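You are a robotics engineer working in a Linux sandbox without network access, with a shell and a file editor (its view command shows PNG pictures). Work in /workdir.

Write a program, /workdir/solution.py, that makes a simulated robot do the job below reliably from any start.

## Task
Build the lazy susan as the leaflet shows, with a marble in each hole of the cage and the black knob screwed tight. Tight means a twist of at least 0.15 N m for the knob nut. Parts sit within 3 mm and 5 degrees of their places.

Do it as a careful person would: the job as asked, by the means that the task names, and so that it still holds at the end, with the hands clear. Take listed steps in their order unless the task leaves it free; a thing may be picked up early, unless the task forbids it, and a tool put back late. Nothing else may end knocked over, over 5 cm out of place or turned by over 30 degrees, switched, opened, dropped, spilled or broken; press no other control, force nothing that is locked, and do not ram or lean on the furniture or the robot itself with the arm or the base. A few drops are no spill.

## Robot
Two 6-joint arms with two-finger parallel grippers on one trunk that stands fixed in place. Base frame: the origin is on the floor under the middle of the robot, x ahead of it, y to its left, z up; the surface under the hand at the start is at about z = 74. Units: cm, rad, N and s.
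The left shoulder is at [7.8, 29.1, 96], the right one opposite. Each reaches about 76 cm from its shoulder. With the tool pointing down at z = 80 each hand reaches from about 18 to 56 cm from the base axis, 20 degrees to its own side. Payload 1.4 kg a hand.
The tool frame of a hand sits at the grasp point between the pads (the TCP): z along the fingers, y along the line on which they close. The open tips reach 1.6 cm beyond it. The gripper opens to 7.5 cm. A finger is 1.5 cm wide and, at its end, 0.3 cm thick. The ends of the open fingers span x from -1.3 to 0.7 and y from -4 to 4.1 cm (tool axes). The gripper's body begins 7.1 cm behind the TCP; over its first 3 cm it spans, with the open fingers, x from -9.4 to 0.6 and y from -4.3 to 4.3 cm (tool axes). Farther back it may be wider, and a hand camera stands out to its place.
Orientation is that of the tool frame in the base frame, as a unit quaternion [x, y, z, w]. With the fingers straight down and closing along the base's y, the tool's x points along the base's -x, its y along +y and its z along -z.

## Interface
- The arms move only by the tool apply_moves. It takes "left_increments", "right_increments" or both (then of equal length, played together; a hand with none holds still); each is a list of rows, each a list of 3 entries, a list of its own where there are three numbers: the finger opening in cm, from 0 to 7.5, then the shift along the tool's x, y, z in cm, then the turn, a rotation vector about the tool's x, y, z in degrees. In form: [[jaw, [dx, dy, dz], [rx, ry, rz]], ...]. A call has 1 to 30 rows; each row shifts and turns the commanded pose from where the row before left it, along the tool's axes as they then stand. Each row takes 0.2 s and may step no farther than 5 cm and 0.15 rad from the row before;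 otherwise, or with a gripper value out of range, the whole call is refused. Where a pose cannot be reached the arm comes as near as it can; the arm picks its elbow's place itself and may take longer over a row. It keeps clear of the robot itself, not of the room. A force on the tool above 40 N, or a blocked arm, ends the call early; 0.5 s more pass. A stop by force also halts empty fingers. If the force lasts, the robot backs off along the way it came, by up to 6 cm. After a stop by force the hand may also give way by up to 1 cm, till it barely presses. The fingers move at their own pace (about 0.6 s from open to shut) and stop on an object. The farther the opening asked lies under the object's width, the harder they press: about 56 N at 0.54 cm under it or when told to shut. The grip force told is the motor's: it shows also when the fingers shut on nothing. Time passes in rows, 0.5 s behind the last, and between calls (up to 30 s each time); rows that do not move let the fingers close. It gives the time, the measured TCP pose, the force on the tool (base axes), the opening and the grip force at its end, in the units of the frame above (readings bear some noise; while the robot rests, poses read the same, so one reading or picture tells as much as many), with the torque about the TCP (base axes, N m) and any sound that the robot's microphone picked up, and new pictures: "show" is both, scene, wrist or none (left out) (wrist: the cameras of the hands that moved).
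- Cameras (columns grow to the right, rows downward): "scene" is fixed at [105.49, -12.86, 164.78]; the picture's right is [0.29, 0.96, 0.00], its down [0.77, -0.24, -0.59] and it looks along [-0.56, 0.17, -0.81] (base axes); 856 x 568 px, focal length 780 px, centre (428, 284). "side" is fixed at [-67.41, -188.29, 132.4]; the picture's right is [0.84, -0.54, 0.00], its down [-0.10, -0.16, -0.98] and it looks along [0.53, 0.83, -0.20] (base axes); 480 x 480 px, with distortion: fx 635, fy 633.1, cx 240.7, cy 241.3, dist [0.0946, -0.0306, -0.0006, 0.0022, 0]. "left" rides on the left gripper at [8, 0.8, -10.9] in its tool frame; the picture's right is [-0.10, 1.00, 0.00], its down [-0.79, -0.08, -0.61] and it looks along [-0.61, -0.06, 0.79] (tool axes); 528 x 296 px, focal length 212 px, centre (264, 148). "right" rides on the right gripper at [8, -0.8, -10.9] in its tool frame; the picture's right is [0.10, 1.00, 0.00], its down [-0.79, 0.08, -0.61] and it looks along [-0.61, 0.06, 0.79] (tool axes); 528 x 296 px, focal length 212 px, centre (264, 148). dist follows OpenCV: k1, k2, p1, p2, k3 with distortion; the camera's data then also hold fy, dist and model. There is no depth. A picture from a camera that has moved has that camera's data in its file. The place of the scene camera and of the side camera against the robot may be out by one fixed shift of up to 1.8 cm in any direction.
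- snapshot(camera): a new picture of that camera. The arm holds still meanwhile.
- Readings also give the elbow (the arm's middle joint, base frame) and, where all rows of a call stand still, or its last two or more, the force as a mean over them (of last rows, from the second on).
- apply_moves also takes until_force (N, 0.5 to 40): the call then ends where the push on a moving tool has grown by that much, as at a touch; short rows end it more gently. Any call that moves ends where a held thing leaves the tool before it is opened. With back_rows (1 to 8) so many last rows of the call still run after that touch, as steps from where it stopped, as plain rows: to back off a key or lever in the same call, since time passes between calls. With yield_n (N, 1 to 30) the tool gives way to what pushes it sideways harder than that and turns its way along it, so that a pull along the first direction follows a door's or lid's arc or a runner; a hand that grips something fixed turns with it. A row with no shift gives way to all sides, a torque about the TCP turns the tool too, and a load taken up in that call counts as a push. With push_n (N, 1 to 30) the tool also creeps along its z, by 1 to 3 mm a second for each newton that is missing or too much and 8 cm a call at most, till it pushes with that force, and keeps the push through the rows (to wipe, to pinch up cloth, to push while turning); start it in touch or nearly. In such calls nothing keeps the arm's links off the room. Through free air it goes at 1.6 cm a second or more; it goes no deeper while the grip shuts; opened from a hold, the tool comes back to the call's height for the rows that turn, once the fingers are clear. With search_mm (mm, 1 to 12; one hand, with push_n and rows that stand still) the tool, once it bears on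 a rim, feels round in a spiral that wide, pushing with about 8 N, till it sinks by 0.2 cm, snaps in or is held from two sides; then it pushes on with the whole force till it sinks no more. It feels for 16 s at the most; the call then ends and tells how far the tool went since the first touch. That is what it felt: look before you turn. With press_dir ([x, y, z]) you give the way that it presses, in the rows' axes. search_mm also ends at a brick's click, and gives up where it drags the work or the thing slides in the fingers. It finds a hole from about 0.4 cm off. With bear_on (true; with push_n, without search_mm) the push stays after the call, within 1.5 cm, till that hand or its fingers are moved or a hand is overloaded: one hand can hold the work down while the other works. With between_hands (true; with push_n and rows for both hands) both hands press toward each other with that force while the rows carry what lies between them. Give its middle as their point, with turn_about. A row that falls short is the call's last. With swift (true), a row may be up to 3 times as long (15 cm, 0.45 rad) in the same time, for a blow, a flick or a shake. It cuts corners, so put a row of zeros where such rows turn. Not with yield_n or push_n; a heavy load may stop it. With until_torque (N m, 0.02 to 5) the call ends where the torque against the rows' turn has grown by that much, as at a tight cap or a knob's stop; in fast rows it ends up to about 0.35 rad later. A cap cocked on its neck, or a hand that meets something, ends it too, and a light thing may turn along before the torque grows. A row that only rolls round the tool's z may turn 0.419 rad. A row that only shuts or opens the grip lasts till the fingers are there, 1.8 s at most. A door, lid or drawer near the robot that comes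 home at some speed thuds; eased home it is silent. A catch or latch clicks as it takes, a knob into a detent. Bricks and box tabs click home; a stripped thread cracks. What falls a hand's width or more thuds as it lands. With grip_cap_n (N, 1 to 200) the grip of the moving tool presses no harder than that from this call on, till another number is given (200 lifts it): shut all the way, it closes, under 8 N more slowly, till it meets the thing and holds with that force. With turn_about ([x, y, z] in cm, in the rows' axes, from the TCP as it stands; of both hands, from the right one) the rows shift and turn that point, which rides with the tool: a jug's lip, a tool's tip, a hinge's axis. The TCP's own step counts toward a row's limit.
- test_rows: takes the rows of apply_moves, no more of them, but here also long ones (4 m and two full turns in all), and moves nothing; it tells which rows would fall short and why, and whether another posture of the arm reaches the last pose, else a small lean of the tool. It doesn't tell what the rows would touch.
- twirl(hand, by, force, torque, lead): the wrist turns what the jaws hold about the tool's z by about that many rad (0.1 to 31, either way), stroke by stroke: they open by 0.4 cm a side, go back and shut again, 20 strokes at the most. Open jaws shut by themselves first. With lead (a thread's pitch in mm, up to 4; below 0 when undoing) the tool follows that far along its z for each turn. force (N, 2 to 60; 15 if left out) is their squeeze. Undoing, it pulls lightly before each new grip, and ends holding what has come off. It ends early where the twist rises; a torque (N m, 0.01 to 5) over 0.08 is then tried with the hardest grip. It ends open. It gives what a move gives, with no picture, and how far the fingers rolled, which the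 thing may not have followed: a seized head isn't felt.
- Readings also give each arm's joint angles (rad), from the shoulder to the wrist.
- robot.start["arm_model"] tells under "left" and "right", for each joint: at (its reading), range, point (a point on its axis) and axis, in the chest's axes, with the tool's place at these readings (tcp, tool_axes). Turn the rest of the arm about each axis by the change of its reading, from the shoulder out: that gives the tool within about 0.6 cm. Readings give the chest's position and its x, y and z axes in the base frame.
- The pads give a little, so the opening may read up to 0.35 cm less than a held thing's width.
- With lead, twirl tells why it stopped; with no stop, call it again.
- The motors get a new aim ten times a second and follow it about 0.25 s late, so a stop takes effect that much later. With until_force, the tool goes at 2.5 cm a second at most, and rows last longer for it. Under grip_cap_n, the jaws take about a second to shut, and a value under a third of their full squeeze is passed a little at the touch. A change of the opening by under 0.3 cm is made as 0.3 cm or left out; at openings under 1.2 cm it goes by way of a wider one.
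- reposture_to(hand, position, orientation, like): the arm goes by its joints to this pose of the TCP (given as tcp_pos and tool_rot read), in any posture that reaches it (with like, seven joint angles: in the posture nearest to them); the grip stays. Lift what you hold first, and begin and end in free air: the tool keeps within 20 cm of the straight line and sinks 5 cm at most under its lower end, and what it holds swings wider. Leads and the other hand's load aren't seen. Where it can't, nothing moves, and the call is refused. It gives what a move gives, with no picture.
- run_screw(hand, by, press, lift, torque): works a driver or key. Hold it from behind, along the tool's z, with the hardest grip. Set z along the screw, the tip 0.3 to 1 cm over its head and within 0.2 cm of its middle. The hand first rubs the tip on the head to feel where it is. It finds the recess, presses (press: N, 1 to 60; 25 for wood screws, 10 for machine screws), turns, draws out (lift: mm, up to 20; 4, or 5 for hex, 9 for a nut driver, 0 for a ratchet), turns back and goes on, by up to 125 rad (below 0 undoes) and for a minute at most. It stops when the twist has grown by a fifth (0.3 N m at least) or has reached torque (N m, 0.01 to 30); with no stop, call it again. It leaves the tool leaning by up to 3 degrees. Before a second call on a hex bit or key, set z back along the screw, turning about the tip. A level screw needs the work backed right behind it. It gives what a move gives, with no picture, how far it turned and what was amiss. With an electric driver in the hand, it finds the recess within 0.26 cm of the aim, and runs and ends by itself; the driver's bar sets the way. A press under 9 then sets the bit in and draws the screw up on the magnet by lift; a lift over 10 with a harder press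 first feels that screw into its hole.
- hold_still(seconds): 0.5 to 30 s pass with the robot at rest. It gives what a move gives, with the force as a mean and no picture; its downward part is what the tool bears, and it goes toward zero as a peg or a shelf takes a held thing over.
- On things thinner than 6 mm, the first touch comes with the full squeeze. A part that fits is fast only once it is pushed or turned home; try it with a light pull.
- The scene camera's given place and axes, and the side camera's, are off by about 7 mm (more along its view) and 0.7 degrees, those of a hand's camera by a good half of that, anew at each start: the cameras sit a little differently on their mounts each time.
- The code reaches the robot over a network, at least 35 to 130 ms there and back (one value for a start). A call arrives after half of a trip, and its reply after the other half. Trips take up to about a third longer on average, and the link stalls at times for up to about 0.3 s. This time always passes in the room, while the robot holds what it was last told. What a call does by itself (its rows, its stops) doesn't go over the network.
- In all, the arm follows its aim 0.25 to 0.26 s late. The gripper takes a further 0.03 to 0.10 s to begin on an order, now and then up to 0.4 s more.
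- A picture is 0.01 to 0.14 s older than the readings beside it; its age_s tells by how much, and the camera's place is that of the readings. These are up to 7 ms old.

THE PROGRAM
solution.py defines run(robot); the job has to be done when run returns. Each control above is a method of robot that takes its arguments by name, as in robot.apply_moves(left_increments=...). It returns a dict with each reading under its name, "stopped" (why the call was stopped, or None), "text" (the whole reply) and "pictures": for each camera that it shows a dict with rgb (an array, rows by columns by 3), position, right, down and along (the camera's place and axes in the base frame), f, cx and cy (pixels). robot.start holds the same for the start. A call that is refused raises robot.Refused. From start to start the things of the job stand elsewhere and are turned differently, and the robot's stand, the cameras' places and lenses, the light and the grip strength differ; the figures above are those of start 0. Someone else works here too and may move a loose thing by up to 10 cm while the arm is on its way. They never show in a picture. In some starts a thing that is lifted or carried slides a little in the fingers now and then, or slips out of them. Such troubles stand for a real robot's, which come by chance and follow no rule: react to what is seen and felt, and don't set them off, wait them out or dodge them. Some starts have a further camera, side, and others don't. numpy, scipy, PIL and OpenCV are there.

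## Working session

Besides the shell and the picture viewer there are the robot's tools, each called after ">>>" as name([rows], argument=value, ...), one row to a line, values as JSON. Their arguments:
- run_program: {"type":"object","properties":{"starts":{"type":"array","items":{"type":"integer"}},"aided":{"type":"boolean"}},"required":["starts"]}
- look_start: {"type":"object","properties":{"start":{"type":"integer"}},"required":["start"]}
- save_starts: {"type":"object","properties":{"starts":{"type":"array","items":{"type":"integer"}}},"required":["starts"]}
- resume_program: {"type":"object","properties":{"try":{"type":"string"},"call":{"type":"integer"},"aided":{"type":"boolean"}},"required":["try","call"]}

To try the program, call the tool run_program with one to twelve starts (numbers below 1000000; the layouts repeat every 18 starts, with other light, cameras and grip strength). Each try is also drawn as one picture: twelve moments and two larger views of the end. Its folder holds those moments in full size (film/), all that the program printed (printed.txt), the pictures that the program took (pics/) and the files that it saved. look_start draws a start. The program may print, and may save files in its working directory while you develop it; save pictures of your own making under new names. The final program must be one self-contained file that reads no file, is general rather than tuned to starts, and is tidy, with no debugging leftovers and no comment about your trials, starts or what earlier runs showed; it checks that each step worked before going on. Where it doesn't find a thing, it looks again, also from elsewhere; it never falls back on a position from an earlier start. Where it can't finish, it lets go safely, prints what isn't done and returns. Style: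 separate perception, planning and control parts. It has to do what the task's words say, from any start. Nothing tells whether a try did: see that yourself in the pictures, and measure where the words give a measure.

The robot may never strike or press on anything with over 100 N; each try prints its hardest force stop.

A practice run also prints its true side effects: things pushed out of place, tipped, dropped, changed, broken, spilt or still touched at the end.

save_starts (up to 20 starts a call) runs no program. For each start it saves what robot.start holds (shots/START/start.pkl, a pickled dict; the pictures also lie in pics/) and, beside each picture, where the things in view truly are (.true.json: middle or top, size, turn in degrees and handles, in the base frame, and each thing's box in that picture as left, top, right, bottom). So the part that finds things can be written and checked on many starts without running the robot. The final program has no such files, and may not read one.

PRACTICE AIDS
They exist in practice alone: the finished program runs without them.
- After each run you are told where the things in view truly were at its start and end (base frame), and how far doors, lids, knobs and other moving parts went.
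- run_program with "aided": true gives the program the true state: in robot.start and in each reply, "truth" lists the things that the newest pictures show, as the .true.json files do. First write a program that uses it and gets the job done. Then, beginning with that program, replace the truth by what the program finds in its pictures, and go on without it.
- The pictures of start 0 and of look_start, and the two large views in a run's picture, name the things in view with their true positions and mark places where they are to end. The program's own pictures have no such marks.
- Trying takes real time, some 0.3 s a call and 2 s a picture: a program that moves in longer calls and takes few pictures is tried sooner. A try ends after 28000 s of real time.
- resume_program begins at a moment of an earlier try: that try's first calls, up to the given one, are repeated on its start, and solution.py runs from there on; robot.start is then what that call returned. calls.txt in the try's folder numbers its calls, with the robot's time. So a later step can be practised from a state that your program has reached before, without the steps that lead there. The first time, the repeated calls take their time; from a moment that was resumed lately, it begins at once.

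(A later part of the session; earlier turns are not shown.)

```bash
cd /workdir && cat src/e_planning.py src/f_control.py
```

```text
# ---------------------------------------------------------------- planning

# The point `height` up a part's axis goes `depth` beyond the TCP, and the tips stay above the height `floor`.
Grip = namedtuple("Grip", "height depth floor opening width force")
GRIPS = {
    BASE: Grip(6.0, 0.0, 2.0, 4.0, 0.75, 200),
    BUSH: Grip(4.2, 0.0, 0.0, 4.0, 1.9, 200),
    CAGE: Grip(1.55, 1.0, 0.78, 6.0, 3.7, 200),
    MARBLE: Grip(1.1, 0.85, 0.2, 3.6, 2.1, 15),
    TOP: Grip(2.3, 1.0, 1.3, 6.5, 4.3, 200),
    WASHER: Grip(0.55, 1.25, 0.07, 5.0, 3.1, 200),
    KNOB: Grip(3.0, 0.6, 2.2, 5.5, 3.4, 25),
}
CRUISE_Z = TABLE_Z + BOLT_TIP + 1.8
FARTHEST = 68.0

# Views for learning an arm's errors: yaw from the bearing, tilt, side lean (degrees), aim to the side, distance.
CALIBRATION_VIEWS = [(0, 15, 0, 0, 33), (40, 10, 0, 0, 31), (35, 20, 0, 0.55, 28), (15, 15, 20, 0, 30),
                     (0, 35, 0, 0, 31), (-15, 15, -20, 0, 30), (-35, 20, 0, -0.55, 28), (-65, 0, 0, 0, 27),
                     (0, 0, 0, 0, 25)]
# Two rounds of views over the table: bearing (degrees), distance from the arm's foot, tilt (degrees).
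SURVEY_ROUNDS = [[(-28, 23, 0), (-22, 39, 4), (25, 39, 4), (32, 23, 0)],
                 [(45, 32, 5), (0, 46, 15), (-50, 34, 5), (0, 20, -10)]]


def lowest(tool, opening, load=None):
    """The height of the lowest point of the fingers and of what they hold."""
    points = apply(tool, np.concatenate(Fingers(opening).corners))
    if load:
        rim = load.shape.radius * circle(ALONG_X, ALONG_Y, 1, 1)[0]
        points = np.r_[points, apply(tool @ load.pose, rim)]
    return points[:, 2].min()


def backed(tool, distance):
    return tool @ make_pose([0, 0, -distance])


def gripping(thing, axes):
    """The tool pose with these axes that grips a thing."""
    grip = GRIPS[thing.shape]
    tool = make_pose(apply(thing.pose, grip.height * UP) - axes @ [-0.05, 0, grip.depth], axes)
    too_low = thing.pose[2, 3] + grip.floor - lowest(tool, grip.opening)
    return backed(tool, max(too_low, 0) / -axes[2, 2])


def surface_points(things):
    """Points on the upper rims of the things' solids."""
    rims = [apply(thing.pose, solid.outer * circle(ALONG_X, ALONG_Y, solid.outer, 0.5)[0] + solid.high * UP)
            for thing in things for solid in thing.shape.solids]
    return np.concatenate([np.zeros((0, 3)), *rims])


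def collides(tool, opening, points, margin):
    """Whether any of the points lies within a margin beside the fingers, the gripper's body or its camera."""
    x, y, z = apply(inverse(tool), points).T
    front = np.interp(z, [-4.4, 0.7, 1.6], [-4.6, -1.2, -0.3])
    thickness = np.interp(z, [-6, -4, -1.4, 1.6], [3.6, 1.8, 0.7, 0.3])
    beside = abs(y) - opening / 2
    finger = (z < 1.6) & (x > front - margin) & (x < 0.7 + margin) & (beside > -margin) & (beside < thickness + margin)
    body = (z < margin - 7.1) & (x > -9.4 - margin) & (x < 0.7 + margin) & (abs(y) < 4.5 + margin)
    camera = np.linalg.norm([x - 8, y, z + 10.9], axis=0) < 3 + margin
    return (finger | body | camera).any()


def finger_clutter(view, tool, thing):
    """How much the picture shows where the fingertips would come down beside a thing."""
    beside = GRIPS[thing.shape].opening / 2 + np.array([-0.3, 0.0, 0.3, 0.6])
    tips = [[x, side * y, z] for side in (-1, 1) for y in beside for z, front in ((1.5, -0.7), (0.8, -1.3), (0, -1.9))
            for x in np.linspace(front, 0.9, 9)]
    points = apply(tool, tips)
    ball = thing._replace(shape=Shape("", [Solid(0, thing.shape.radius, 0, thing.shape.height)], []))
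    return (view.clutter(points) * ~view.hides(points, [ball], 0.2)).mean()


def plan_grasp(model, thing, obstacles=(), view=None, failed_yaws=()):
    """The tool pose for gripping a thing that is within reach and clearest of what lies around; else None."""
    bearing, points, options = model.bearing(thing.pose[:3, 3]), surface_points(obstacles), []
    small = thing.shape in (MARBLE, WASHER, KNOB)
    for swing in np.arange(-105, 106, 15) * DEG if small else np.array([-15, 0, 15]) * DEG:
        for tilt in np.arange(0, 49, 4) * DEG:
            sideways = thing.shape is MARBLE and tilt < 17 * DEG
            tool = gripping(thing, tool_axes(bearing, tilt, swing) if sideways else tool_axes(bearing + swing, tilt))
            if model.reaches(raised(tool, 2.5)):
                cost = 0.02 * abs(swing) + 0.2 * tilt + 0.3 * tilt * abs(swing)
                cost += sum(weight * collides(tool, GRIPS[thing.shape].opening, points, margin)
                            for margin, weight in ((0.1, 1.0), (0.5, 0.1), (1.0, 0.03)))
                cost += sum(0.5 * np.cos(yaw_of(tool) - yaw) ** 8 for yaw in failed_yaws)
                options.append((cost + (finger_clutter(view, tool, thing) if view and small else 0), tool))
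                break
    return min(options, key=lambda option: option[0])[1] if options else None


def carrying(load, target, yaw):
    """The tool pose, of about this yaw, that brings a held part to the target pose."""
    spin = yaw - yaw_of(target @ inverse(load.pose))
    return target @ upright(0, spin) @ inverse(load.pose)


def pulled_in(model, pose):
    """The pose, drawn toward the arm's foot as far as it takes to be within reach."""
    inward = -model.outward(pose[:3, 3])
    return next((p for p in (moved(pose, k * inward) for k in range(9)) if model.reaches(p, 0.7)), pose)


def glide(start, goal):
    """Poses along a straight line, turning about the vertical the way that doesn't wind the wrist up."""
    spin = yaw_of(goal) - yaw_of(start)
    rest = difference(moved(goal, 0, -spin * UP), start)
    count = int(max(np.linalg.norm(rest[:3]) / 3.0, abs(spin) / 0.13, np.linalg.norm(rest[3:]) / 0.13)) + 1
    return [moved(moved(start, f * rest[:3], f * rest[3:]), 0, f * spin * UP) for f in np.arange(1, count + 1) / count]


def route(model, start, goal, opening, load, height):
    """Poses that go up to a clear height, across and down to the goal."""
    ends = [pulled_in(model, raised(pose, max(height - lowest(pose, opening, load), 0))) for pose in (start, goal)]
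    across = [raised(pose, max(height - lowest(pose, opening, load), 0)) for pose in glide(*ends)]
    return glide(start, ends[0]) + across + glide(ends[1], goal)


def viewpoint(model, target, swing, tilt, lean, aside, distance):
    """A tool pose from which the camera shows the target above the fingers; None if there is none in reach."""
    for k in range(5):
        axes = tool_axes(model.bearing(target) + swing * DEG, (tilt + 6 * k) * DEG) @ rotation([lean * DEG, 0, 0])
        eye = target - (distance + 2 * k) * axes @ model.mount[:3, :3] @ unit(np.array([aside, -0.25, 1]))
        tool = make_pose(eye - axes @ model.mount[:3, 3], axes)
        if lowest(tool, 7.5) > CRUISE_Z and model.reaches(tool):
            return tool
    return None


def survey_poses(model, views):
    poses = [make_pose(model.foot * [1, 1, 0] + rotation(bearing * DEG * UP) @ [distance, 0, TABLE_Z + 21],
                       tool_axes(bearing * DEG, tilt * DEG)) for bearing, distance, tilt in views]
    return [pose for pose in poses if model.reaches(pose, 0.5)]


def rest_pose(model, centre):
    """A pose out of the other hand's way, from which the camera shows the place of the work."""
    place = np.array([27.0, centre[1] + 33 * np.sign(model.foot[1]), TABLE_Z + 23])
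    return make_pose(place, tool_axes(heading(centre - place), 22 * DEG))


def choose_site(view, base, feet):
    """A bare place on the table for the base, where both hands reach it from straight above."""
    spots = grid((ALONG_X, 14, 0.25), (ALONG_Y, 14, 0.25))
    radii = np.linalg.norm(spots, axis=1)
    weights = np.interp(radii, [10.3, 10.4, 14], [0.05, 0.004, 0])

    def cost(site):
        points = site + spots
        clutter = view.clutter(points) * ~view.hides(points, [base], 1.2) * (apart(points.T, base.pose[:3, 3]) > 11)
        distances = np.array([apart(site, foot) for foot in feet])
        return weights @ clutter + 0.1 * (np.maximum(distances - 39, 0) ** 2).sum()

    middle = np.mean(feet, 0) * [1, 1, 0] + [29, 0, TABLE_Z]
    return min(middle + grid((ALONG_X, 5, 1), (ALONG_Y, 12, 1.5)), key=cost)


# ---------------------------------------------------------------- control

TOUCH_N = 10.0


class Mishap(Exception):
    """A step went wrong in a way that another attempt may mend."""


class Hand:
    """Moves one arm to true poses, works its fingers and takes its pictures."""

    def __init__(self, robot, side):
        self.robot, self.side, self.reply = robot, side, robot.start
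        picture = robot.start["pictures"][side]
        axes = Rotation.from_matrix(np.array([picture["right"], picture["down"], picture["along"]]).T).as_matrix()
        self.given_mount = inverse(self.reading) @ make_pose(picture["position"], axes)
        self.model = ArmModel(robot.start, side, self.given_mount)
        self.mounts = []
        self.aim, self.opening = self.reading, min(self.read("grip_width"), 7.5)
        self.load = self.taken_at = None

    def read(self, name):
        return self.reply[f"{self.side}_{name}"]

    @property
    def reading(self):
        return make_pose(self.read("tcp_pos"), Rotation.from_quat(self.read("tool_rot")).as_matrix())

    @property
    def joints(self):
        return np.array(self.read("joint angles"))[JOINTS]

    @property
    def pose(self):
        return self.model.true_tool(self.joints, self.reading)

    @property
    def push(self):
        """How hard the tool presses down."""
        return self.reply.get(f"{self.side}_mean force", self.read("ft_force"))[2]

    def send(self, aims=(), still=1, step=3.0, **options):
        """Commands these poses, then some still rows; returns why the arm stopped early, if it did."""
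        rows = []
        for aim in aims:
            change = difference(aim, self.aim)
            count = int(max(np.linalg.norm(change[:3]) / step, np.linalg.norm(change[3:]) / 0.145)) + 1
            for _ in range(count):
                shift, turn = (change / count).reshape(2, 3)
                axes = self.aim[:3, :3]
                rows.append([self.opening, (shift @ axes).tolist(), (turn @ axes / DEG).tolist()])
                self.aim = moved(self.aim, shift, turn)
        rows += [[self.opening, [0, 0, 0], [0, 0, 0]]] * still
        for first in range(0, len(rows), 30):
            self.reply = self.robot.apply_moves(**{f"{self.side}_increments": rows[first:first + 30]}, **options)
            if self.reply["stopped"]:
                self.aim = self.reading
                break
        if self.load and self.read("grip_width") < 0.6 * GRIPS[self.load.shape].width:
            name, self.load = self.load.shape.name, None
            raise Mishap(f"the {name} slipped out of the fingers")
        return self.reply["stopped"]

    def follow(self, poses, **options):
        """Goes through true poses, keeping the lead that the command has over the arm."""
        aims, joints = [], self.joints
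        for pose in poses:
            reading, joints = self.model.as_read(pose, joints)
            if joints is None:
                raise Mishap(f"a pose is out of the {self.side} arm's reach")
            aims.append(moved(self.aim, *difference(reading, self.reading).reshape(2, 3)))
        return self.send(aims, **options)

    def move(self, goal, **options):
        stop = self.follow(glide(self.pose, goal), **options)
        if stop:
            raise Mishap(f"the {self.side} arm stopped: {stop}")

    def travel(self, goal, height=CRUISE_Z):
        """Goes to a pose over everything that is lower than the height."""
        stop = self.follow(route(self.model, self.pose, goal, self.read("grip_width"), self.load, height), step=3.2)
        if stop:
            raise Mishap(f"the {self.side} arm stopped: {stop}")

    def nudge(self, shift, turn=(0, 0, 0), **options):
        return self.send([moved(self.aim, shift, turn)], **options)

    def settle(self, goal, tolerance=0.1):
        """Works off what the soft joints leave between the tool and a goal close by."""
        for _ in range(5):
            miss = difference(goal, self.pose)
            if np.linalg.norm(miss[:3]) < tolerance and np.linalg.norm(miss[3:]) < 0.8 * DEG or self.push > TOUCH_N:
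                break
            self.nudge(miss[:3], miss[3:], step=1.0)

    def advance(self, goal, direction=-UP, step=0.5, force=TOUCH_N):
        """Steps along a line to the goal, or till the tool presses with this force; returns the way left."""
        for _ in range(40):
            miss = difference(goal, self.pose)
            left = miss[:3] @ direction
            if left < 0.05 or self.push > force or self.reply["stopped"]:
                break
            across = 0.7 * (miss[:3] - left * direction)
            self.nudge(across + min(step, left + 0.03) * direction, 0.5 * miss[3:], step=0.4)
        return left

    def ease(self):
        """Takes the push off the tool without lifting it."""
        for _ in range(5):
            if self.push < 5:
                break
            self.nudge(min((self.push - 2) / 40, 0.5) * UP)

    def feel_for_hole(self):
        """Feels round in a spiral with what the fingers hold till it sinks."""
        self.send(push_n=8, search_mm=6, press_dir=(-UP @ self.pose[:3, :3]).tolist())
        self.aim = self.reading
        self.send()

    def open(self, opening):
        self.load = None
        if opening != self.opening:
            self.opening = opening
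            self.send(still=3)

    def shut(self, force):
        """Closes the fingers; returns how wide they stay."""
        self.opening = 0.0
        self.send(still=3, grip_cap_n=force)
        return self.read("grip_width")

    def look(self, learn_mount=False):
        """A view from where the hand is; open fingers in it can tell where the camera sits against them."""
        self.send(show="wrist")
        picture, opening = self.reply["pictures"][self.side], self.read("grip_width")
        mount = measure_mount(picture, opening, self.given_mount) if learn_mount else None
        if mount is not None:
            self.mounts.append(difference(mount, self.given_mount))
            self.model.mount = moved(self.given_mount, *np.median(self.mounts, 0).reshape(2, 3))
        camera, slope = self.model.correct(self.joints, self.reading)
        doubt = slope @ self.model.covariance @ slope.T + spread(0.1, 0.1, 0.2 * DEG, 0.2 * DEG)
        return View(picture, camera, doubt, self.pose, opening)

    def carried(self):
        """What the fingers hold, in the base frame."""
        return [self.load._replace(pose=self.pose @ self.load.pose)] if self.load else []
```

```bash
cd /workdir && cat src/g_job.py dev.py build.py
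```

```text
# ---------------------------------------------------------------- the job

# How high over the table each part's foot meets the post that it fits closely.
ENTRIES = {BUSH: BOLT_TIP, CAGE: 7.5, TOP: 7.5, WASHER: BOLT_TIP, KNOB: BOLT_TIP}
THREAD_START, THREAD_PITCH = 9.15, 0.125
STROKE_FROM, STROKE_TO = 36 * DEG, -72 * DEG
ATTEMPTS = 5


class Unfinished(Exception):
    """The job can't be carried on."""


class Job:
    """Knows what lies where and what is built so far, and takes the leaflet's steps in turn."""

    def __init__(self, robot):
        self.hands = [Hand(robot, side) for side in ("right", "left")]
        self.loose, self.parts, self.filled, self.failed_yaws = [], [], [], []
        self.stack = self.watched = None
        self.centre = np.mean([hand.model.foot for hand in self.hands], 0) * [1, 1, 0] + [34, 0, TABLE_Z]
        self.landmarks = 0

    def steps(self):
        return [("setting the base within reach", self.place_base),
                ("the bush on the bolt", lambda: self.add(BUSH)),
                ("the cage on the bush", lambda: self.add(CAGE)),
                ("a marble in each hole", self.fill_cage),
                ("the top on the marbles", lambda: self.add(TOP)),
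                ("the washer on the bolt", lambda: self.add(WASHER)),
                ("the knob screwed tight", self.fasten_knob)]

    # Hands

    def other(self, hand):
        return self.hands[hand is self.hands[0]]

    def nearest(self, thing):
        return min(self.hands, key=lambda hand: apart(hand.model.foot, thing.pose[:3, 3]))

    def rest(self, hand):
        goal = rest_pose(hand.model, self.stack.pose[:3, 3] if self.stack else self.centre)
        if np.linalg.norm(difference(goal, hand.pose)[:3]) > 4:
            hand.travel(goal)

    def work_with(self, hand):
        self.rest(self.other(hand))
        return hand

    def recover(self, mishap):
        """Tells of a mishap, puts back what a hand still holds and draws the hands up."""
        print(f"Trying again: {mishap}.")
        for hand in self.hands:
            try:
                if hand.load:
                    self.put_back(hand)
            except Mishap as further:
                print(f"Also: {further}.")
            if hand.opening == 0:
                hand.open(6.5)
            rise = CRUISE_Z - lowest(hand.pose, hand.opening)
            if rise > 1:
                hand.nudge(2 * UP, step=1.0)
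                hand.nudge((rise - 2) * UP)

    def put_back(self, hand):
        thing, grasp = hand.load, hand.taken_at
        hand.travel(raised(grasp, 2.5))
        hand.advance(raised(grasp, -0.3))
        self.release(hand)
        self.loose.append(at_rest(thing._replace(pose=grasp @ thing.pose), 0.5))

    # Finding things

    def wanted(self):
        """The shapes that still have to be fetched."""
        if not self.stack:
            return [BASE]
        parts = [part for part in ENTRIES if part not in self.parts]
        return parts + [MARBLE] * (len(self.filled) < len(HOLES))

    def is_loose(self, thing):
        """Whether a sighting is of something within reach that isn't seated in the stack."""
        place = thing.pose[:3, 3]
        if apart(self.nearest(thing).model.foot, place) > FARTHEST:
            return False
        if not self.stack:
            return True
        seats = [apply(self.stack.pose, [*hole, 0]) for hole in [(0, 0), *self.filled]]
        return min(apart(place, seat) for seat in seats) > 1.8

    def note(self, thing):
        twins = [other for other in self.loose if other.shape is thing.shape
                 and apart(other.pose[:3, 3], thing.pose[:3, 3]) < 1.6 * thing.shape.radius]
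        if all(thing.support > twin.support for twin in twins):
            self.forget(twins)
            self.loose.append(at_rest(thing, 0.5))

    def forget(self, things):
        self.loose = [thing for thing in self.loose if not any(thing is other for other in things)]

    def survey(self, hand, views):
        """Looks over the table, and over the stack's deck, for everything that is still wanted."""
        self.work_with(hand).open(7.5)
        for pose in survey_poses(hand.model, views):
            hand.travel(pose)
            view, blockers = hand.look(), [self.stack] if self.stack else []
            for shape in self.wanted():
                place = view.eye * [1, 1, 0] + 18 * hand.model.outward(view.eye) + (TABLE_Z + 0.5) * UP
                found = scan(view, shape, place, 42, blockers=blockers)
                if self.stack and shape.radius < 2:
                    deck = SEATS[TOP] + 1.2 if TOP in self.parts else 2.4
                    found += scan(view, shape, apply(self.stack.pose, deck * UP), 9)
                for thing in filter(self.is_loose, found):
                    self.note(thing)

    def candidates(self, shape):
        """Yields the places where such a part may lie, the likeliest first, and looks round for more."""
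        first = self.hands[0] if not self.stack else self.busy
        searches = [(hand, views) for views in SURVEY_ROUNDS for hand in (first, self.other(first))]
        for search in [None, *searches]:
            if search:
                self.survey(*search)
            least = 0.0 if search is searches[-1] else 0.7
            while likely := [thing for thing in self.loose if thing.shape is shape and thing.support > least]:
                best = max(likely, key=lambda thing: thing.support)
                self.forget([best])
                yield best

    def obstacles(self):
        return [thing for thing in self.loose if thing.support > 0.7] + ([self.stack] if self.stack else [])

    def see_stack(self, hand, view, stack, reach=12.0):
        """The stack as a view shows it, standing on the table about where it was; None if it doesn't show."""
        pose = upright(np.r_[stack.pose[:2, 3], TABLE_Z], heading(stack.pose[:3, 0]))
        guess = Thing(assembly(self.parts, self.filled), pose, spread(0.3, 0.05, 0.2 * DEG, 10 * DEG))
        return find_again(view, guess, reach, hand.carried() + self.other(hand).carried())

    def search_stack(self, hand):
        for looker in (hand, self.other(hand)):
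            self.rest(looker)
        for looker in (self.other(hand), hand):
            found = self.see_stack(looker, looker.look(), self.stack, 24.0)
            if found:
                self.stack = found
                return
        raise Mishap("the stack isn't to be seen")

    def go_over_stack(self, hand, pose_over):
        """Brings a hand to its pose over the stack, wherever that now stands; returns its view from there."""
        for _ in range(4):
            hand.travel(pose_over(), CRUISE_Z - 1)
            view, before = hand.look(), self.stack
            found = self.see_stack(hand, view, before)
            if not found:
                self.search_stack(hand)
                continue
            self.stack = found
            if apart(found.pose[:3, 3], before.pose[:3, 3]) < 2:
                return view
        raise Mishap("the stack isn't where it was seen")

    def calibrate(self, hand, base):
        """Learns an arm's errors from views of the base; returns the base as that arm then sees it."""
        self.work_with(hand).open(7.5)
        seen, self.landmarks = 0, self.landmarks + 1
        for viewing in CALIBRATION_VIEWS:
            pose = viewpoint(hand.model, apply(base.pose, 2 * UP), *viewing)
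            if pose is None:
                continue
            hand.travel(pose)
            view = hand.look(learn_mount=True)
            found = find_again(view, base._replace(covariance=spread(0.7 if seen else 2, 0.05, 0.1 * DEG, DEG)))
            if not found:
                continue
            self.landmarks += seen > 1 and apart(found.pose[:3, 3], base.pose[:3, 3]) > 2.5
            in_camera = inverse(view.camera) @ found.pose
            hand.model.learn(Sighting(hand.joints, hand.reading, in_camera, found.covariance, self.landmarks))
            place = apply(hand.pose @ hand.model.mount, in_camera[:3, 3])
            base, seen = at_rest(found._replace(pose=upright(np.r_[place[:2], TABLE_Z]))), seen + 1
        if seen < 4:
            raise Mishap("the base didn't show in enough views")
        return base

    # Picking up and putting down

    def inspect(self, thing):
        """Looks at a candidate from near by; returns the hand, the thing and its grasp, or None if it isn't there."""
        for _ in range(3):
            hand = self.nearest(thing)
            grasp = plan_grasp(hand.model, thing, self.obstacles())
            if grasp is None:
                return None
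            self.work_with(hand).open(GRIPS[thing.shape].opening)
            hand.travel(backed(grasp, 9.5))
            view, before = hand.look(), thing
            thing = find_again(view, before, wanted=self.is_loose)
            if not thing:
                return None
            self.forget([other for other in self.loose if apart(other.pose[:3, 3], thing.pose[:3, 3]) < 1.5])
            thing = at_rest(thing)
            if apart(thing.pose[:3, 3], before.pose[:3, 3]) < 2.5:
                grasp = plan_grasp(hand.model, thing, self.obstacles(), view, self.failed_yaws)
                return None if grasp is None else (hand, thing, grasp)
        return None

    def grasp(self, hand, thing, grasp, blockers=()):
        """Closes the fingers on a thing that has just been seen from near by."""
        grip, name = GRIPS[thing.shape], thing.shape.name
        if abs(yaw_of(grasp) - yaw_of(hand.pose)) > 10 * DEG:
            hand.move(backed(grasp, 7))
        hand.move(backed(grasp, 3.3), step=1.5)
        seen = recognise(hand.look(), thing, blockers)
        if not seen:
            self.loose.append(thing)
            raise Mishap(f"the {name} is no longer where it was")
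        thing = at_rest(seen)
        grasp = gripping(thing, grasp[:3, :3])
        hand.settle(backed(grasp, 2.8), 0.25)
        if hand.advance(grasp, grasp[:3, 2], 0.8) > 0.4:
            self.failed_yaws.append(yaw_of(grasp))
            self.loose.append(thing)
            raise Mishap(f"the fingers met something beside the {name}")
        hand.ease()
        if abs(hand.shut(grip.force) - grip.width) > 0.35:
            self.loose.append(thing)
            raise Mishap(f"the fingers didn't close on the {name}")
        held = inverse(hand.pose) @ thing.pose
        held[1, 3] -= apply(held, grip.height * UP)[1]
        hand.load, hand.taken_at, self.failed_yaws, self.busy = thing._replace(pose=held), hand.pose, [], hand

    def fetch(self, shape, prepare=None):
        """Finds such a part and lifts it; returns the hand that holds it."""
        for thing in self.candidates(shape):
            if prepare:
                prepare(thing)
            found = self.inspect(thing)
            if found:
                hand = found[0]
                self.grasp(*found)
                hand.move(raised(hand.pose, 2.5), step=0.6)
                return hand
        raise Unfinished(f"no {shape.name} is to be found within reach")

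    def release(self, hand, opening=None):
        hand.ease()
        hand.open(opening or GRIPS[hand.load.shape].opening)
        hand.move(raised(hand.pose, 2.5), step=1.0)

    def check_load(self, hand, view):
        load = measure_load(view, hand.load)
        if not load:
            raise Mishap(f"the {hand.load.shape.name} doesn't sit right in the fingers")
        hand.load = load

    # The steps

    def repeat(self, attempt, count=ATTEMPTS):
        """Makes attempts till one tells that its step is done."""
        for _ in range(count):
            try:
                if attempt():
                    return
            except Mishap as mishap:
                self.recover(mishap)
        raise Unfinished(f"{count} attempts weren't enough")

    def place_base(self):
        for hand in self.hands:
            hand.open(7.5)
            self.rest(hand)
        self.repeat(self.move_base)
        self.repeat(self.learn_site)
        for hand in self.hands[::-1]:
            self.survey(hand, SURVEY_ROUNDS[0])

    def move_base(self):
        """Carries the base by its bolt to where both hands can work over it."""
        base = next(self.candidates(BASE), None)
        if not base:
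            raise Unfinished("no base is to be found within reach")
        hand = self.nearest(base)
        if not hand.model.sightings:
            base = self.calibrate(hand, base)
        axes = tool_axes(hand.model.bearing(self.centre), -5 * DEG)
        hand.travel(make_pose(self.centre + [-6, 0, 25] - 5 * hand.model.outward(self.centre), axes))
        site = choose_site(hand.look(), base, [each.model.foot for each in self.hands])
        self.loose = [base]
        hand = self.fetch(BASE)
        goal = moved(hand.taken_at, site - (hand.taken_at @ hand.load.pose)[:3, 3])
        hand.travel(raised(goal, 2.5), TABLE_Z + 5.5)
        if hand.advance(raised(goal, -1.5), step=0.6, force=4) > 2.2:
            raise Mishap("the base came down on something")
        self.release(hand)
        self.stack, self.busy = Thing(BASE, upright(site), spread(1, 0.05, DEG, DEG)), hand
        return True

    def learn_site(self):
        """Calibrates both arms on the base where it now stands, and ties their frames together there."""
        first = self.calibrate(self.busy, self.stack._replace(shape=BASE))
        self.stack = first
        second = self.calibrate(self.other(self.busy), first)
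        shift = first.pose[:3, 3] - second.pose[:3, 3]
        if np.linalg.norm(shift) > 3.5:
            self.stack = second
            raise Mishap("the hands don't agree on where the base is")
        self.other(self.busy).model.origin += shift
        return True

    def over_bolt(self, hand, load, height):
        """The tool pose that holds a part over the bolt with its foot at this height over the table."""
        yaw = hand.model.bearing(self.stack.pose[:3, 3]) + (STROKE_FROM if load.shape is KNOB else 0)
        return carrying(load, self.stack.pose @ make_pose(height * UP), yaw)

    def preview(self, thing):
        """Measures the stack with an empty hand from where a wide part will hide it, and from the other hand."""
        hand = self.nearest(thing)
        grasp = plan_grasp(hand.model, thing)
        if grasp is not None:
            load = thing._replace(pose=inverse(grasp) @ thing.pose)
            self.work_with(hand).open(7.5)
            self.go_over_stack(hand, lambda: self.over_bolt(hand, load, BOLT_TIP + 1.8))
            self.watched = self.see_stack(self.other(hand), self.other(hand).look(), self.stack)

    def line_up(self, hand):
        """Holds the part over the bolt, with both freshly measured."""
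        def hover():
            return self.over_bolt(hand, hand.load, BOLT_TIP + 1.8)

        if hand.load.shape.radius < 2:
            view = self.go_over_stack(hand, hover)
        else:
            hand.travel(hover(), CRUISE_Z - 1)
            watcher, before = self.other(hand), self.watched or self.stack
            self.watched = self.see_stack(watcher, watcher.look(), before, 18.0) or before
            shift = (self.watched.pose - before.pose)[:3, 3] * [1, 1, 0]
            if np.linalg.norm(shift) > 0.25:
                self.stack = self.stack._replace(pose=moved(self.stack.pose, shift))
                hand.move(hover())
            view = hand.look()
        self.check_load(hand, view)

    def foot_height(self, hand):
        return (hand.pose @ hand.load.pose)[2, 3] - self.stack.pose[2, 3]

    def thread(self, hand):
        """Gets the held part's hole onto its post."""
        part = hand.load.shape
        entry, depth = ENTRIES[part], 0.3 if part is KNOB else 0.6
        for _ in range(3):
            self.line_up(hand)
            hand.settle(self.over_bolt(hand, hand.load, BOLT_TIP + 1.2), 0.15)
            hand.advance(self.over_bolt(hand, hand.load, entry + 0.4))
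            hand.settle(self.over_bolt(hand, hand.load, entry + 0.35), 0.07)
            hand.advance(self.over_bolt(hand, hand.load, entry - 0.9), step=0.25)
            if abs(self.foot_height(hand) - entry) < depth or self.foot_height(hand) > entry:
                hand.ease()
                hand.feel_for_hole()
            if self.foot_height(hand) < entry - depth:
                return
            hand.move(raised(hand.pose, BOLT_TIP + 1.5 - self.foot_height(hand)), step=0.6)
        raise Mishap(f"the {part.name} didn't go onto its post")

    def press_home(self, hand):
        part = hand.load.shape
        goal = raised(hand.pose, SEATS[part] - 0.3 - self.foot_height(hand))
        hand.advance(raised(goal, 0.8), force=32 if part is CAGE else 20)
        hand.advance(goal, step=0.3, force=32 if part is CAGE else TOUCH_N)
        place = (hand.pose @ hand.load.pose)
        self.stack = self.stack._replace(pose=upright(np.r_[place[:2, 3], TABLE_Z], heading(place[:3, 0])))
        self.release(hand)

    def on_post(self, view, part):
        """The part as it shows on the stack's axis, seated or higher up; None if it isn't there."""
        post = self.stack._replace(shape=assembly([BUSH] if part in (CAGE, TOP) else []))
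        guesses = [Thing(part, self.stack.pose @ make_pose(height * UP), spread(0.1, 0.35, 0.5 * DEG, 10 * DEG))
                   for height in np.arange(SEATS[part], BOLT_TIP + 0.5, 1.0)]
        found = [thing for thing in (recognise(view, guess, [post]) for guess in guesses) if thing]
        return max(found, key=lambda thing: thing.support, default=None)

    def overlook(self, hand):
        """A pose from which a hand sees the whole stack."""
        return viewpoint(hand.model, apply(self.stack.pose, 5 * UP), 0, 8, 0, 0, 23)

    def add(self, part):
        """Sets a part on the stack and sees that it sits in its place."""
        tried = False

        def attempt():
            nonlocal tried
            seen = None
            if tried:
                hand = self.work_with(self.busy)
                hand.open(GRIPS[part].opening)
                hand.travel(self.overlook(hand))
                seen = self.on_post(hand.look(), part)
            if seen and seen.pose[2, 3] - TABLE_Z < SEATS[part] + 0.4:
                below = upright(np.r_[seen.pose[:2, 3], TABLE_Z], heading(seen.pose[:3, 0]))
                self.parts.append(part)
                self.stack = Thing(assembly(self.parts, self.filled), below, self.stack.covariance)
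                return True
            tried = True
            if seen:
                post = self.stack._replace(shape=assembly([BUSH] if part in (CAGE, TOP) else []))
                self.grasp(hand, at_rest(seen), plan_grasp(hand.model, seen), [post])
            else:
                hand = self.fetch(part, self.preview if part.radius > 2 else None)
                self.thread(hand)
            self.press_home(hand)
            return False

        self.repeat(attempt, ATTEMPTS + 1)

    def fill_cage(self):
        self.repeat(self.add_marble, len(HOLES) + 2 * ATTEMPTS)

    def count_marbles(self, hand):
        view = self.go_over_stack(hand, lambda: self.overlook(hand))
        self.filled = filled_holes(view, self.stack, self.filled)
        self.stack = self.stack._replace(shape=assembly(self.parts, self.filled))
        return view

    def add_marble(self):
        """Counts the marbles in the cage, and adds one if a hole is empty."""
        self.count_marbles(self.work_with(self.busy))
        if len(self.filled) == len(HOLES):
            return True
        hand = self.fetch(MARBLE)
        hole = max((hole for hole in HOLES if hole not in self.filled),
                   key=lambda hole: apart(apply(self.stack.pose, [*hole, 0]), hand.model.foot))

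        def marble_at(hole, height):
            return Thing(MARBLE, self.stack.pose @ make_pose([*hole, height]), None)

        def drop_pose():
            neighbours = [marble_at(other, SEATS[MARBLE]) for other in self.filled]
            pose = plan_grasp(hand.model, marble_at(hole, SEATS[CAGE] + 0.71), [self.stack, *neighbours])
            if pose is None:
                raise Mishap("a hole of the cage is out of reach")
            return pose

        self.check_load(hand, self.go_over_stack(hand, lambda: raised(drop_pose(), 8.5)))
        pose = drop_pose()
        miss = marble_at(hole, 0).pose[:3, 3] - apply(pose @ hand.load.pose, [0, 0, MARBLE.height / 2])
        pose = moved(pose, miss * [1, 1, 0])
        hand.move(raised(pose, 2.5), step=1.5)
        hand.settle(raised(pose, 2.2), 0.2)
        hand.advance(pose, step=0.8)
        hand.settle(pose, 0.15)
        self.release(hand, 3.2)
        return False

    def fasten_knob(self):
        self.knob_on = False
        self.repeat(self.screw_knob)
        for hand in self.hands:
            self.rest(hand)

    def screw_knob(self):
        """Sets the knob on the bolt unless it stands there, and turns it stroke by stroke till it is tight."""
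        hand, knob = self.busy, None
        if self.knob_on:
            knob = self.on_post(self.go_over_stack(self.work_with(hand), lambda: self.overlook(hand)), KNOB)
        if knob:
            height = knob.pose[2, 3] - self.stack.pose[2, 3]
            hand.open(6.5)
            hand.travel(raised(self.knob_grip(hand, height, STROKE_TO), 4))
            hand.move(self.knob_grip(hand, height, STROKE_TO), step=1.0)
        else:
            hand, height = self.fetch(KNOB), THREAD_START
            self.thread(hand)
            self.knob_on = True
        twists = []
        for _ in range(36):
            if not hand.load:
                self.regrip_knob(hand, height)
            tight = self.stroke(hand, twists)
            hand.open(6.5)
            height = max(height + THREAD_PITCH * (STROKE_TO - STROKE_FROM) / (2 * np.pi), SEATS[KNOB])
            if tight:
                hand.move(raised(hand.pose, 4), step=1.0)
                knob = self.on_post(self.go_over_stack(hand, lambda: self.overlook(hand)), KNOB)
                return knob is not None and knob.pose[2, 3] - self.stack.pose[2, 3] < SEATS[KNOB] + 0.4
        raise Mishap("the knob doesn't get tight")

    def knob_grip(self, hand, height, swing):
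        knob = Thing(KNOB, levelled(self.stack.pose @ make_pose(height * UP)), None)
        return gripping(knob, tool_axes(hand.model.bearing(knob.pose[:3, 3]) + swing, 0))

    def regrip_knob(self, hand, height):
        """Turns the open hand back, a little too far so that the joints' play is taken up, and grips again."""
        hand.move(self.knob_grip(hand, height, STROKE_FROM + 20 * DEG))
        hand.move(self.knob_grip(hand, height, STROKE_FROM + 10 * DEG))
        view = hand.look()
        knob = Thing(KNOB, self.stack.pose @ make_pose(height * UP), spread(0.1, 0.3, 0.5 * DEG, DEG))
        knob = recognise(view, knob)
        stack = knob and recognise(view, at_rest(self.stack), [knob])
        if not stack or apart(stack.pose[:3, 3], knob.pose[:3, 3]) > 0.6:
            raise Mishap("the knob doesn't stand on the bolt")
        self.stack = stack
        grasp = self.knob_grip(hand, height, STROKE_FROM)
        hand.move(grasp)
        hand.settle(grasp, 0.2)
        if abs(hand.shut(GRIPS[KNOB].force) - GRIPS[KNOB].width) > 0.35:
            raise Mishap("the fingers didn't close on the knob")

    def stroke(self, hand, twists):
        """Turns the gripped knob clockwise as far as a stroke goes; returns whether it got tight."""
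        start, axis = hand.pose, make_pose(apply(self.stack.pose, BOLT_TIP * UP))
        if hand.load:
            axis, hand.load = make_pose((start @ hand.load.pose)[:3, 3]), None

        def turned(angle):
            return axis @ upright(THREAD_PITCH * angle / (2 * np.pi) * UP, angle) @ inverse(axis) @ start

        for part in np.split(np.arange(1, 19) / 18 * (STROKE_TO - STROKE_FROM), 3):
            stop = hand.follow([turned(angle) for angle in part], still=2, until_torque=0.3)
            twists.append(hand.read("torque")[2])
            if stop or twists[-1] > np.median(twists) + 0.25:
                for _ in range(8):
                    if hand.read("torque")[2] > np.median(twists) + 0.35:
                        return True
                    hand.follow([turned(yaw_of(hand.pose) - yaw_of(start) - 2 * DEG)], still=2)
        return False


def run(robot):
    job = Job(robot)
    steps = job.steps()
    for index, (_, step) in enumerate(steps):
        try:
            step()
        except (Unfinished, Mishap, robot.Refused) as reason:
            print(f"Stopped: {reason}. Not done: {', '.join(name for name, _ in steps[index:])}.")
            return
    print("The lazy susan is built.")
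# ---- development hooks
import pickle, sys, time, traceback, copy
np.set_printoptions(precision=2, suppress=True, linewidth=220)
_NAMES = {'base': 'turntable base', 'assembly': 'turntable base', 'bush': 'bush', 'cage': 'marble cage', 'marble': 'marble', 'top': 'turntable top', 'washer': 'thick washer', 'knob': 'knob nut'}
_D = dict(views=[], fits=[], truth=[], t=0, calls=0, depth=0, job=None)
_F = open('say.txt', 'w')
def say(*a): print('%6.1f c%d' % (_D['t'], _D['calls']), *a, file=_F, flush=True)
def _caller(skip=('send', 'nudge', 'follow', 'w', '_caller', 'apply_moves', '<lambda>', '<genexpr>', '<listcomp>'), n=3):
    return '<'.join([f.name for f in traceback.extract_stack()[::-1] if f.name not in skip][:n])
def _truth(shape, pose, T=None):
    ts = [t for t in (T or _D['truth']) if t['name'] == _NAMES.get(shape.name)]
    if not ts: return ''
    h = 9.6 if shape.name == 'assembly' else shape.height
    c = apply(pose, [0, 0, h / 2]); t = min(ts, key=lambda t: np.linalg.norm(c - t['centre']))
    return 'err %s tilt %s/%.1f' % (c - t['centre'], t['tilt'], lean_of(pose) / DEG)
class _Robot:
    def __init__(s, r): s.r = r; s.start = r.start; s.Refused = r.Refused
    def apply_moves(s, **kw):
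        rep = s.r.apply_moves(**kw); side = 'left' if 'left_increments' in kw else 'right'; rows = kw[side + '_increments']
        _D['t'] = rep['time_s']; _D['calls'] += 1
        if rep.get('pictures') and 'truth' in rep: _D['truth'] = rep['truth']
        h = [h for h in _D['job'].hands if h.side == side][0]; old = h.reply; h.reply = rep
        extra = [l for l in rep['text'].split('\n') if not l.startswith(('left_', 'right_', 'chest', 'time', 'right j', 'left j', 'truth', 'taken'))]
        P = h.pose
        say(' .', side[0], _caller(), 'n', len(rows), 'p', P[:3, 3], 'yt %.0f %.0f' % (yaw_of(P) / DEG, np.arccos(-P[2, 2]) / DEG), 'lag', difference(h.reading, h.aim)[:3], 'F', np.array(rep[side + '_ft_force']), 'Tz', rep[side + '_torque'][2], 'w', rep[side + '_grip_width'], ' '.join(extra)[:300])
        if extra: say('EXTRA', ' | '.join(extra)[:400])
        h.reply = old
        return rep
_look = Hand.look
def look(s, *a, **k):
    v = _look(s, *a, **k); p = s.reply['pictures'][s.side]; v.index = len(_D['views'])
    _D['views'].append(dict(jpg=cv2.imencode('.png', p['rgb'])[1], f=p['f'], cx=p['cx'], cy=p['cy'], camera=v.camera, doubt=v.doubt, tool=v.tool, opening=v.opening, side=s.side, truth=s.reply.get('truth'), tag=_caller(('look', '_caller')), t=_D['t'], call=_D['calls'], joints=s.joints, reading=s.reading))
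    say('LOOK', v.index, s.side, _D['views'][-1]['tag']); return v
Hand.look = look
def _plain(x):
    if isinstance(x, Shape): return ('S', x.name, [tuple(s) for s in x.solids], [(type(f).__name__, tuple(f)) for f in x.features], x.paint and tuple(x.paint), x.silhouette)
    if isinstance(x, Thing): return ('T', _plain(x.shape), *x[1:])
    if isinstance(x, (list, tuple)): return [_plain(y) for y in x]
    return None if callable(x) else x
def _wrap(name):
    f = globals()[name]
    def w(view, *a, **k):
        _D['depth'] += 1; t0 = time.process_time()
        try: r = f(view, *a, **k)
        finally: _D['depth'] -= 1
        if _D['depth'] == 0 or name == 'scan':
            _D['fits'].append((view.index, name, _plain(a), {q: _plain(x) for q, x in k.items()}, _plain(r)))
            sh = a[0] if isinstance(a[0], Shape) else a[0].shape
            if not r and name != 'scan': say('FIT', view.index, name, sh.name, 'NONE')
            for x in (r if isinstance(r, list) else [r] if r else []):
                P = view.tool @ x.pose if name == 'measure_load' else x.pose
                say('FIT', view.index, name, sh.name, P[:3, 3], 'sup %.2f' % x.support, 'sd', np.sqrt(np.diag(x.covariance))[:3], _truth(sh, P), ('moved %s %s' % (difference(x.pose, a[0].pose)[:3], difference(x.pose, a[0].pose)[3:] / DEG)) if name == 'measure_load' else '', '%.1fs' % (time.process_time() - t0))
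        return r
    globals()[name] = w
for _n in ('recognise', 'scan', 'find_again', 'measure_load'): _wrap(_n)
_init = Job.__init__
def _jinit(s, r): _init(s, r); _D['job'] = s
Job.__init__ = _jinit
_print = print
def print(*a, **k):
    if 'file' not in k: say('PRINT', *a)
    _print(*a, **k)
_run = run
def run(robot):
    t0 = time.time()
    try: _run(_Robot(robot))
    except Exception: say(traceback.format_exc()); _print(traceback.format_exc()[-600:])
    finally:
        say('END real %.0f cpu %.0f views %d' % (time.time() - t0, time.process_time(), len(_D['views'])))
        for h in _D['job'].hands: say('ERRORS', h.side, h.model.errors[:10] / DEG, h.model.errors[10:13], h.model.errors[13:16] / DEG, h.model.errors[16:19], h.model.errors[19:] / DEG, h.model.origin, difference(h.model.mount, h.given_mount)[:3])
        pickle.dump(dict(views=_D['views'], fits=_D['fits']), open('log.pkl', 'wb'))
import glob,sys
code=''.join(open(f).read() for f in sorted(glob.glob('src/*.py')))
if 'final' not in sys.argv: code+='\n\n'+open('dev.py').read()
for a in sys.argv[1:]:
    if a.endswith('.py'): code+='\n\n'+open(a).read()
open('solution.py','w').write(code);compile(code,'solution.py','exec');print(len(code.split('\n')),'lines')
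```

```bash
cd /workdir && cat t6.py && cat t_lib.py
```

```text
import pickle,time
exec(open('solution.py').read().split('# ---- development hooks')[0])
np.set_printoptions(precision=2,suppress=True,linewidth=200)
class R: start=pickle.load(open('shots/0/start.pkl','rb'))
J=Job(R)
for h in J.hands:
    M=h.model;print(h.side,M.foot,[len(survey_poses(M,v)) for v in SURVEY_ROUNDS])
    for c in ([40,0,74],[35,-12,74],[35,12,74]): print('rest',M.reaches(rest_pose(M,np.array(c,float))))
    for tgt in ([35,-2,76],[58,1,76],[47,-17,76]):
        t0=time.time();ps=[viewpoint(M,np.array(tgt,float),*v) for v in CALIBRATION_VIEWS];print(tgt,[None if p is None else (*p[:3,3].round().astype(int).tolist(),round(np.arccos(-p[2,2])/DEG)) for p in ps],round(time.time()-t0,2))
    axes = tool_axes(M.bearing(J.centre), -5 * DEG);print('site view',M.reaches(make_pose(J.centre + [-6, 0, 25] - 5 * M.outward(J.centre), axes),.5))
M=J.hands[0].model
for sh,p in ((BASE,[58.5,1,74]),(BUSH,[65.5,-37,74.6]),(BUSH,[65.5,-52,74.6]),(CAGE,[62,-20,74.6]),(WASHER,[58,-52,74.6]),(MARBLE,[53,-45,74.6]),(MARBLE,[27,-25,74]),(KNOB,[51,-50,74.6]),(KNOB,[24,-50,74])):
    t0=time.time();g=plan_grasp(M,Thing(sh,upright(p),None));print(sh.name,p,None if g is None else (g[:3,3],round(yaw_of(g)/DEG),round(np.arccos(-g[2,2])/DEG),round(lowest(g,GRIPS[sh].opening),2)),round(time.time()-t0,2))
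import pickle,glob,time,json
exec(''.join(open(f).read() for f in ['src/a_geometry.py','src/b_parts.py','src/c_arm.py','src/d_perception.py']))
exec(open('cal0_data.py').read())
from mont import mont
np.set_printoptions(precision=2,suppress=True,linewidth=200)
def load(run): return pickle.load(open(f'runs/{run}/log.pkl','rb'))
S0=pickle.load(open('shots/0/start.pkl','rb'))
MODELS={}
for side in CAL0:
    M=MODELS[side]=ArmModel(S0,side,np.array(CAL0[side][1]));M.errors=np.array(CAL0[side][0])
def readpose(e,side): return make_pose(e[side+'_tcp_pos'],Rotation.from_quat(e[side+'_tool_rot']).as_matrix())
def campose(p): return make_pose(p['position'],Rotation.from_matrix(np.array([p['right'],p['down'],p['along']]).T).as_matrix())
def viewof(M,e,side,pic=None,doubt=None):
    cam,sl=M.correct(np.array(e[side+'_joint angles'])[JOINTS],readpose(e,side))
    if doubt is None: doubt=sl@M.covariance@sl.T+spread(.12,.12,.2*DEG,.2*DEG)
    pic=pic or e['pictures'][side];v=View(pic,cam,doubt,cam@inverse(M.mount),e[side+'_grip_width']);v.raw=pic['rgb'];return v
def view0(e,side,pic=None): return viewof(MODELS[side],e,side,pic,spread(.2,.15,.3*DEG,.3*DEG))
NAMES={'turntable base':BASE,'bush':BUSH,'marble cage':CAGE,'marble':MARBLE,'turntable top':TOP,'thick washer':WASHER,'knob nut':KNOB}
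def truepose(t):
    return upright(np.array(t['centre'])-[0,0,t['size'][2]/2],t['yaw']*DEG)
def draw(v,shape,pose,half=None,blockers=(),w=400):
    o,px,n=v.edges(shape,pose,2.5,blockers);k=v.shows(o.points,shape.silhouette);o,px,n=subset(o,k),px[k],n[k]
    c=v.project(apply(pose,[0,0,shape.height/2]));half=half or max(22,1.35*max(shape.radius,shape.height/1.6)/v.pixel_size(pose[:3,3]));half=min(half,230);z=w/2/half
    A=np.array([[z,0,w/2-z*c[0]],[0,z,w*.4-z*c[1]]])
    im=cv2.warpAffine(v.raw[:,:,::-1],A,(w,int(w*.8)),flags=cv2.INTER_CUBIC)
    cov=cv2.warpAffine(v.fingers|v.rack,A,(w,int(w*.8)),flags=cv2.INTER_NEAREST);im[cv2.Canny(cov*100,10,20)>0]=(255,120,0)
    if len(px):
        off,con=v.find_edges(px,n,o.tones,1.5)
        for p,f,k in zip(px,off,con): cv2.circle(im,tuple(np.int32(np.round(A@np.r_[p,1]))),1,(0,255,0) if abs(f)<.8 and k>.05 else (0,0,255),-1)
    return im
def crop(v,c,half,w=400,gain=1.0):
    z=w/2/half;A=np.array([[z,0,w/2-z*c[0]],[0,z,w/2-z*c[1]]])
    im=cv2.warpAffine(v.raw[:,:,::-1],A,(w,w),flags=cv2.INTER_CUBIC)
    return np.uint8(255*(im/255.)**gain),A
_L={}
def entry(run,i,side):
    if run not in _L: _L[run]=load(run)
    L=_L[run];e=L[i];last=[x for x in L[:i+1] if 'right_tcp_pos' in x][-1]
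    return view0(last,side,e['pictures'][side]),e['truth']
```

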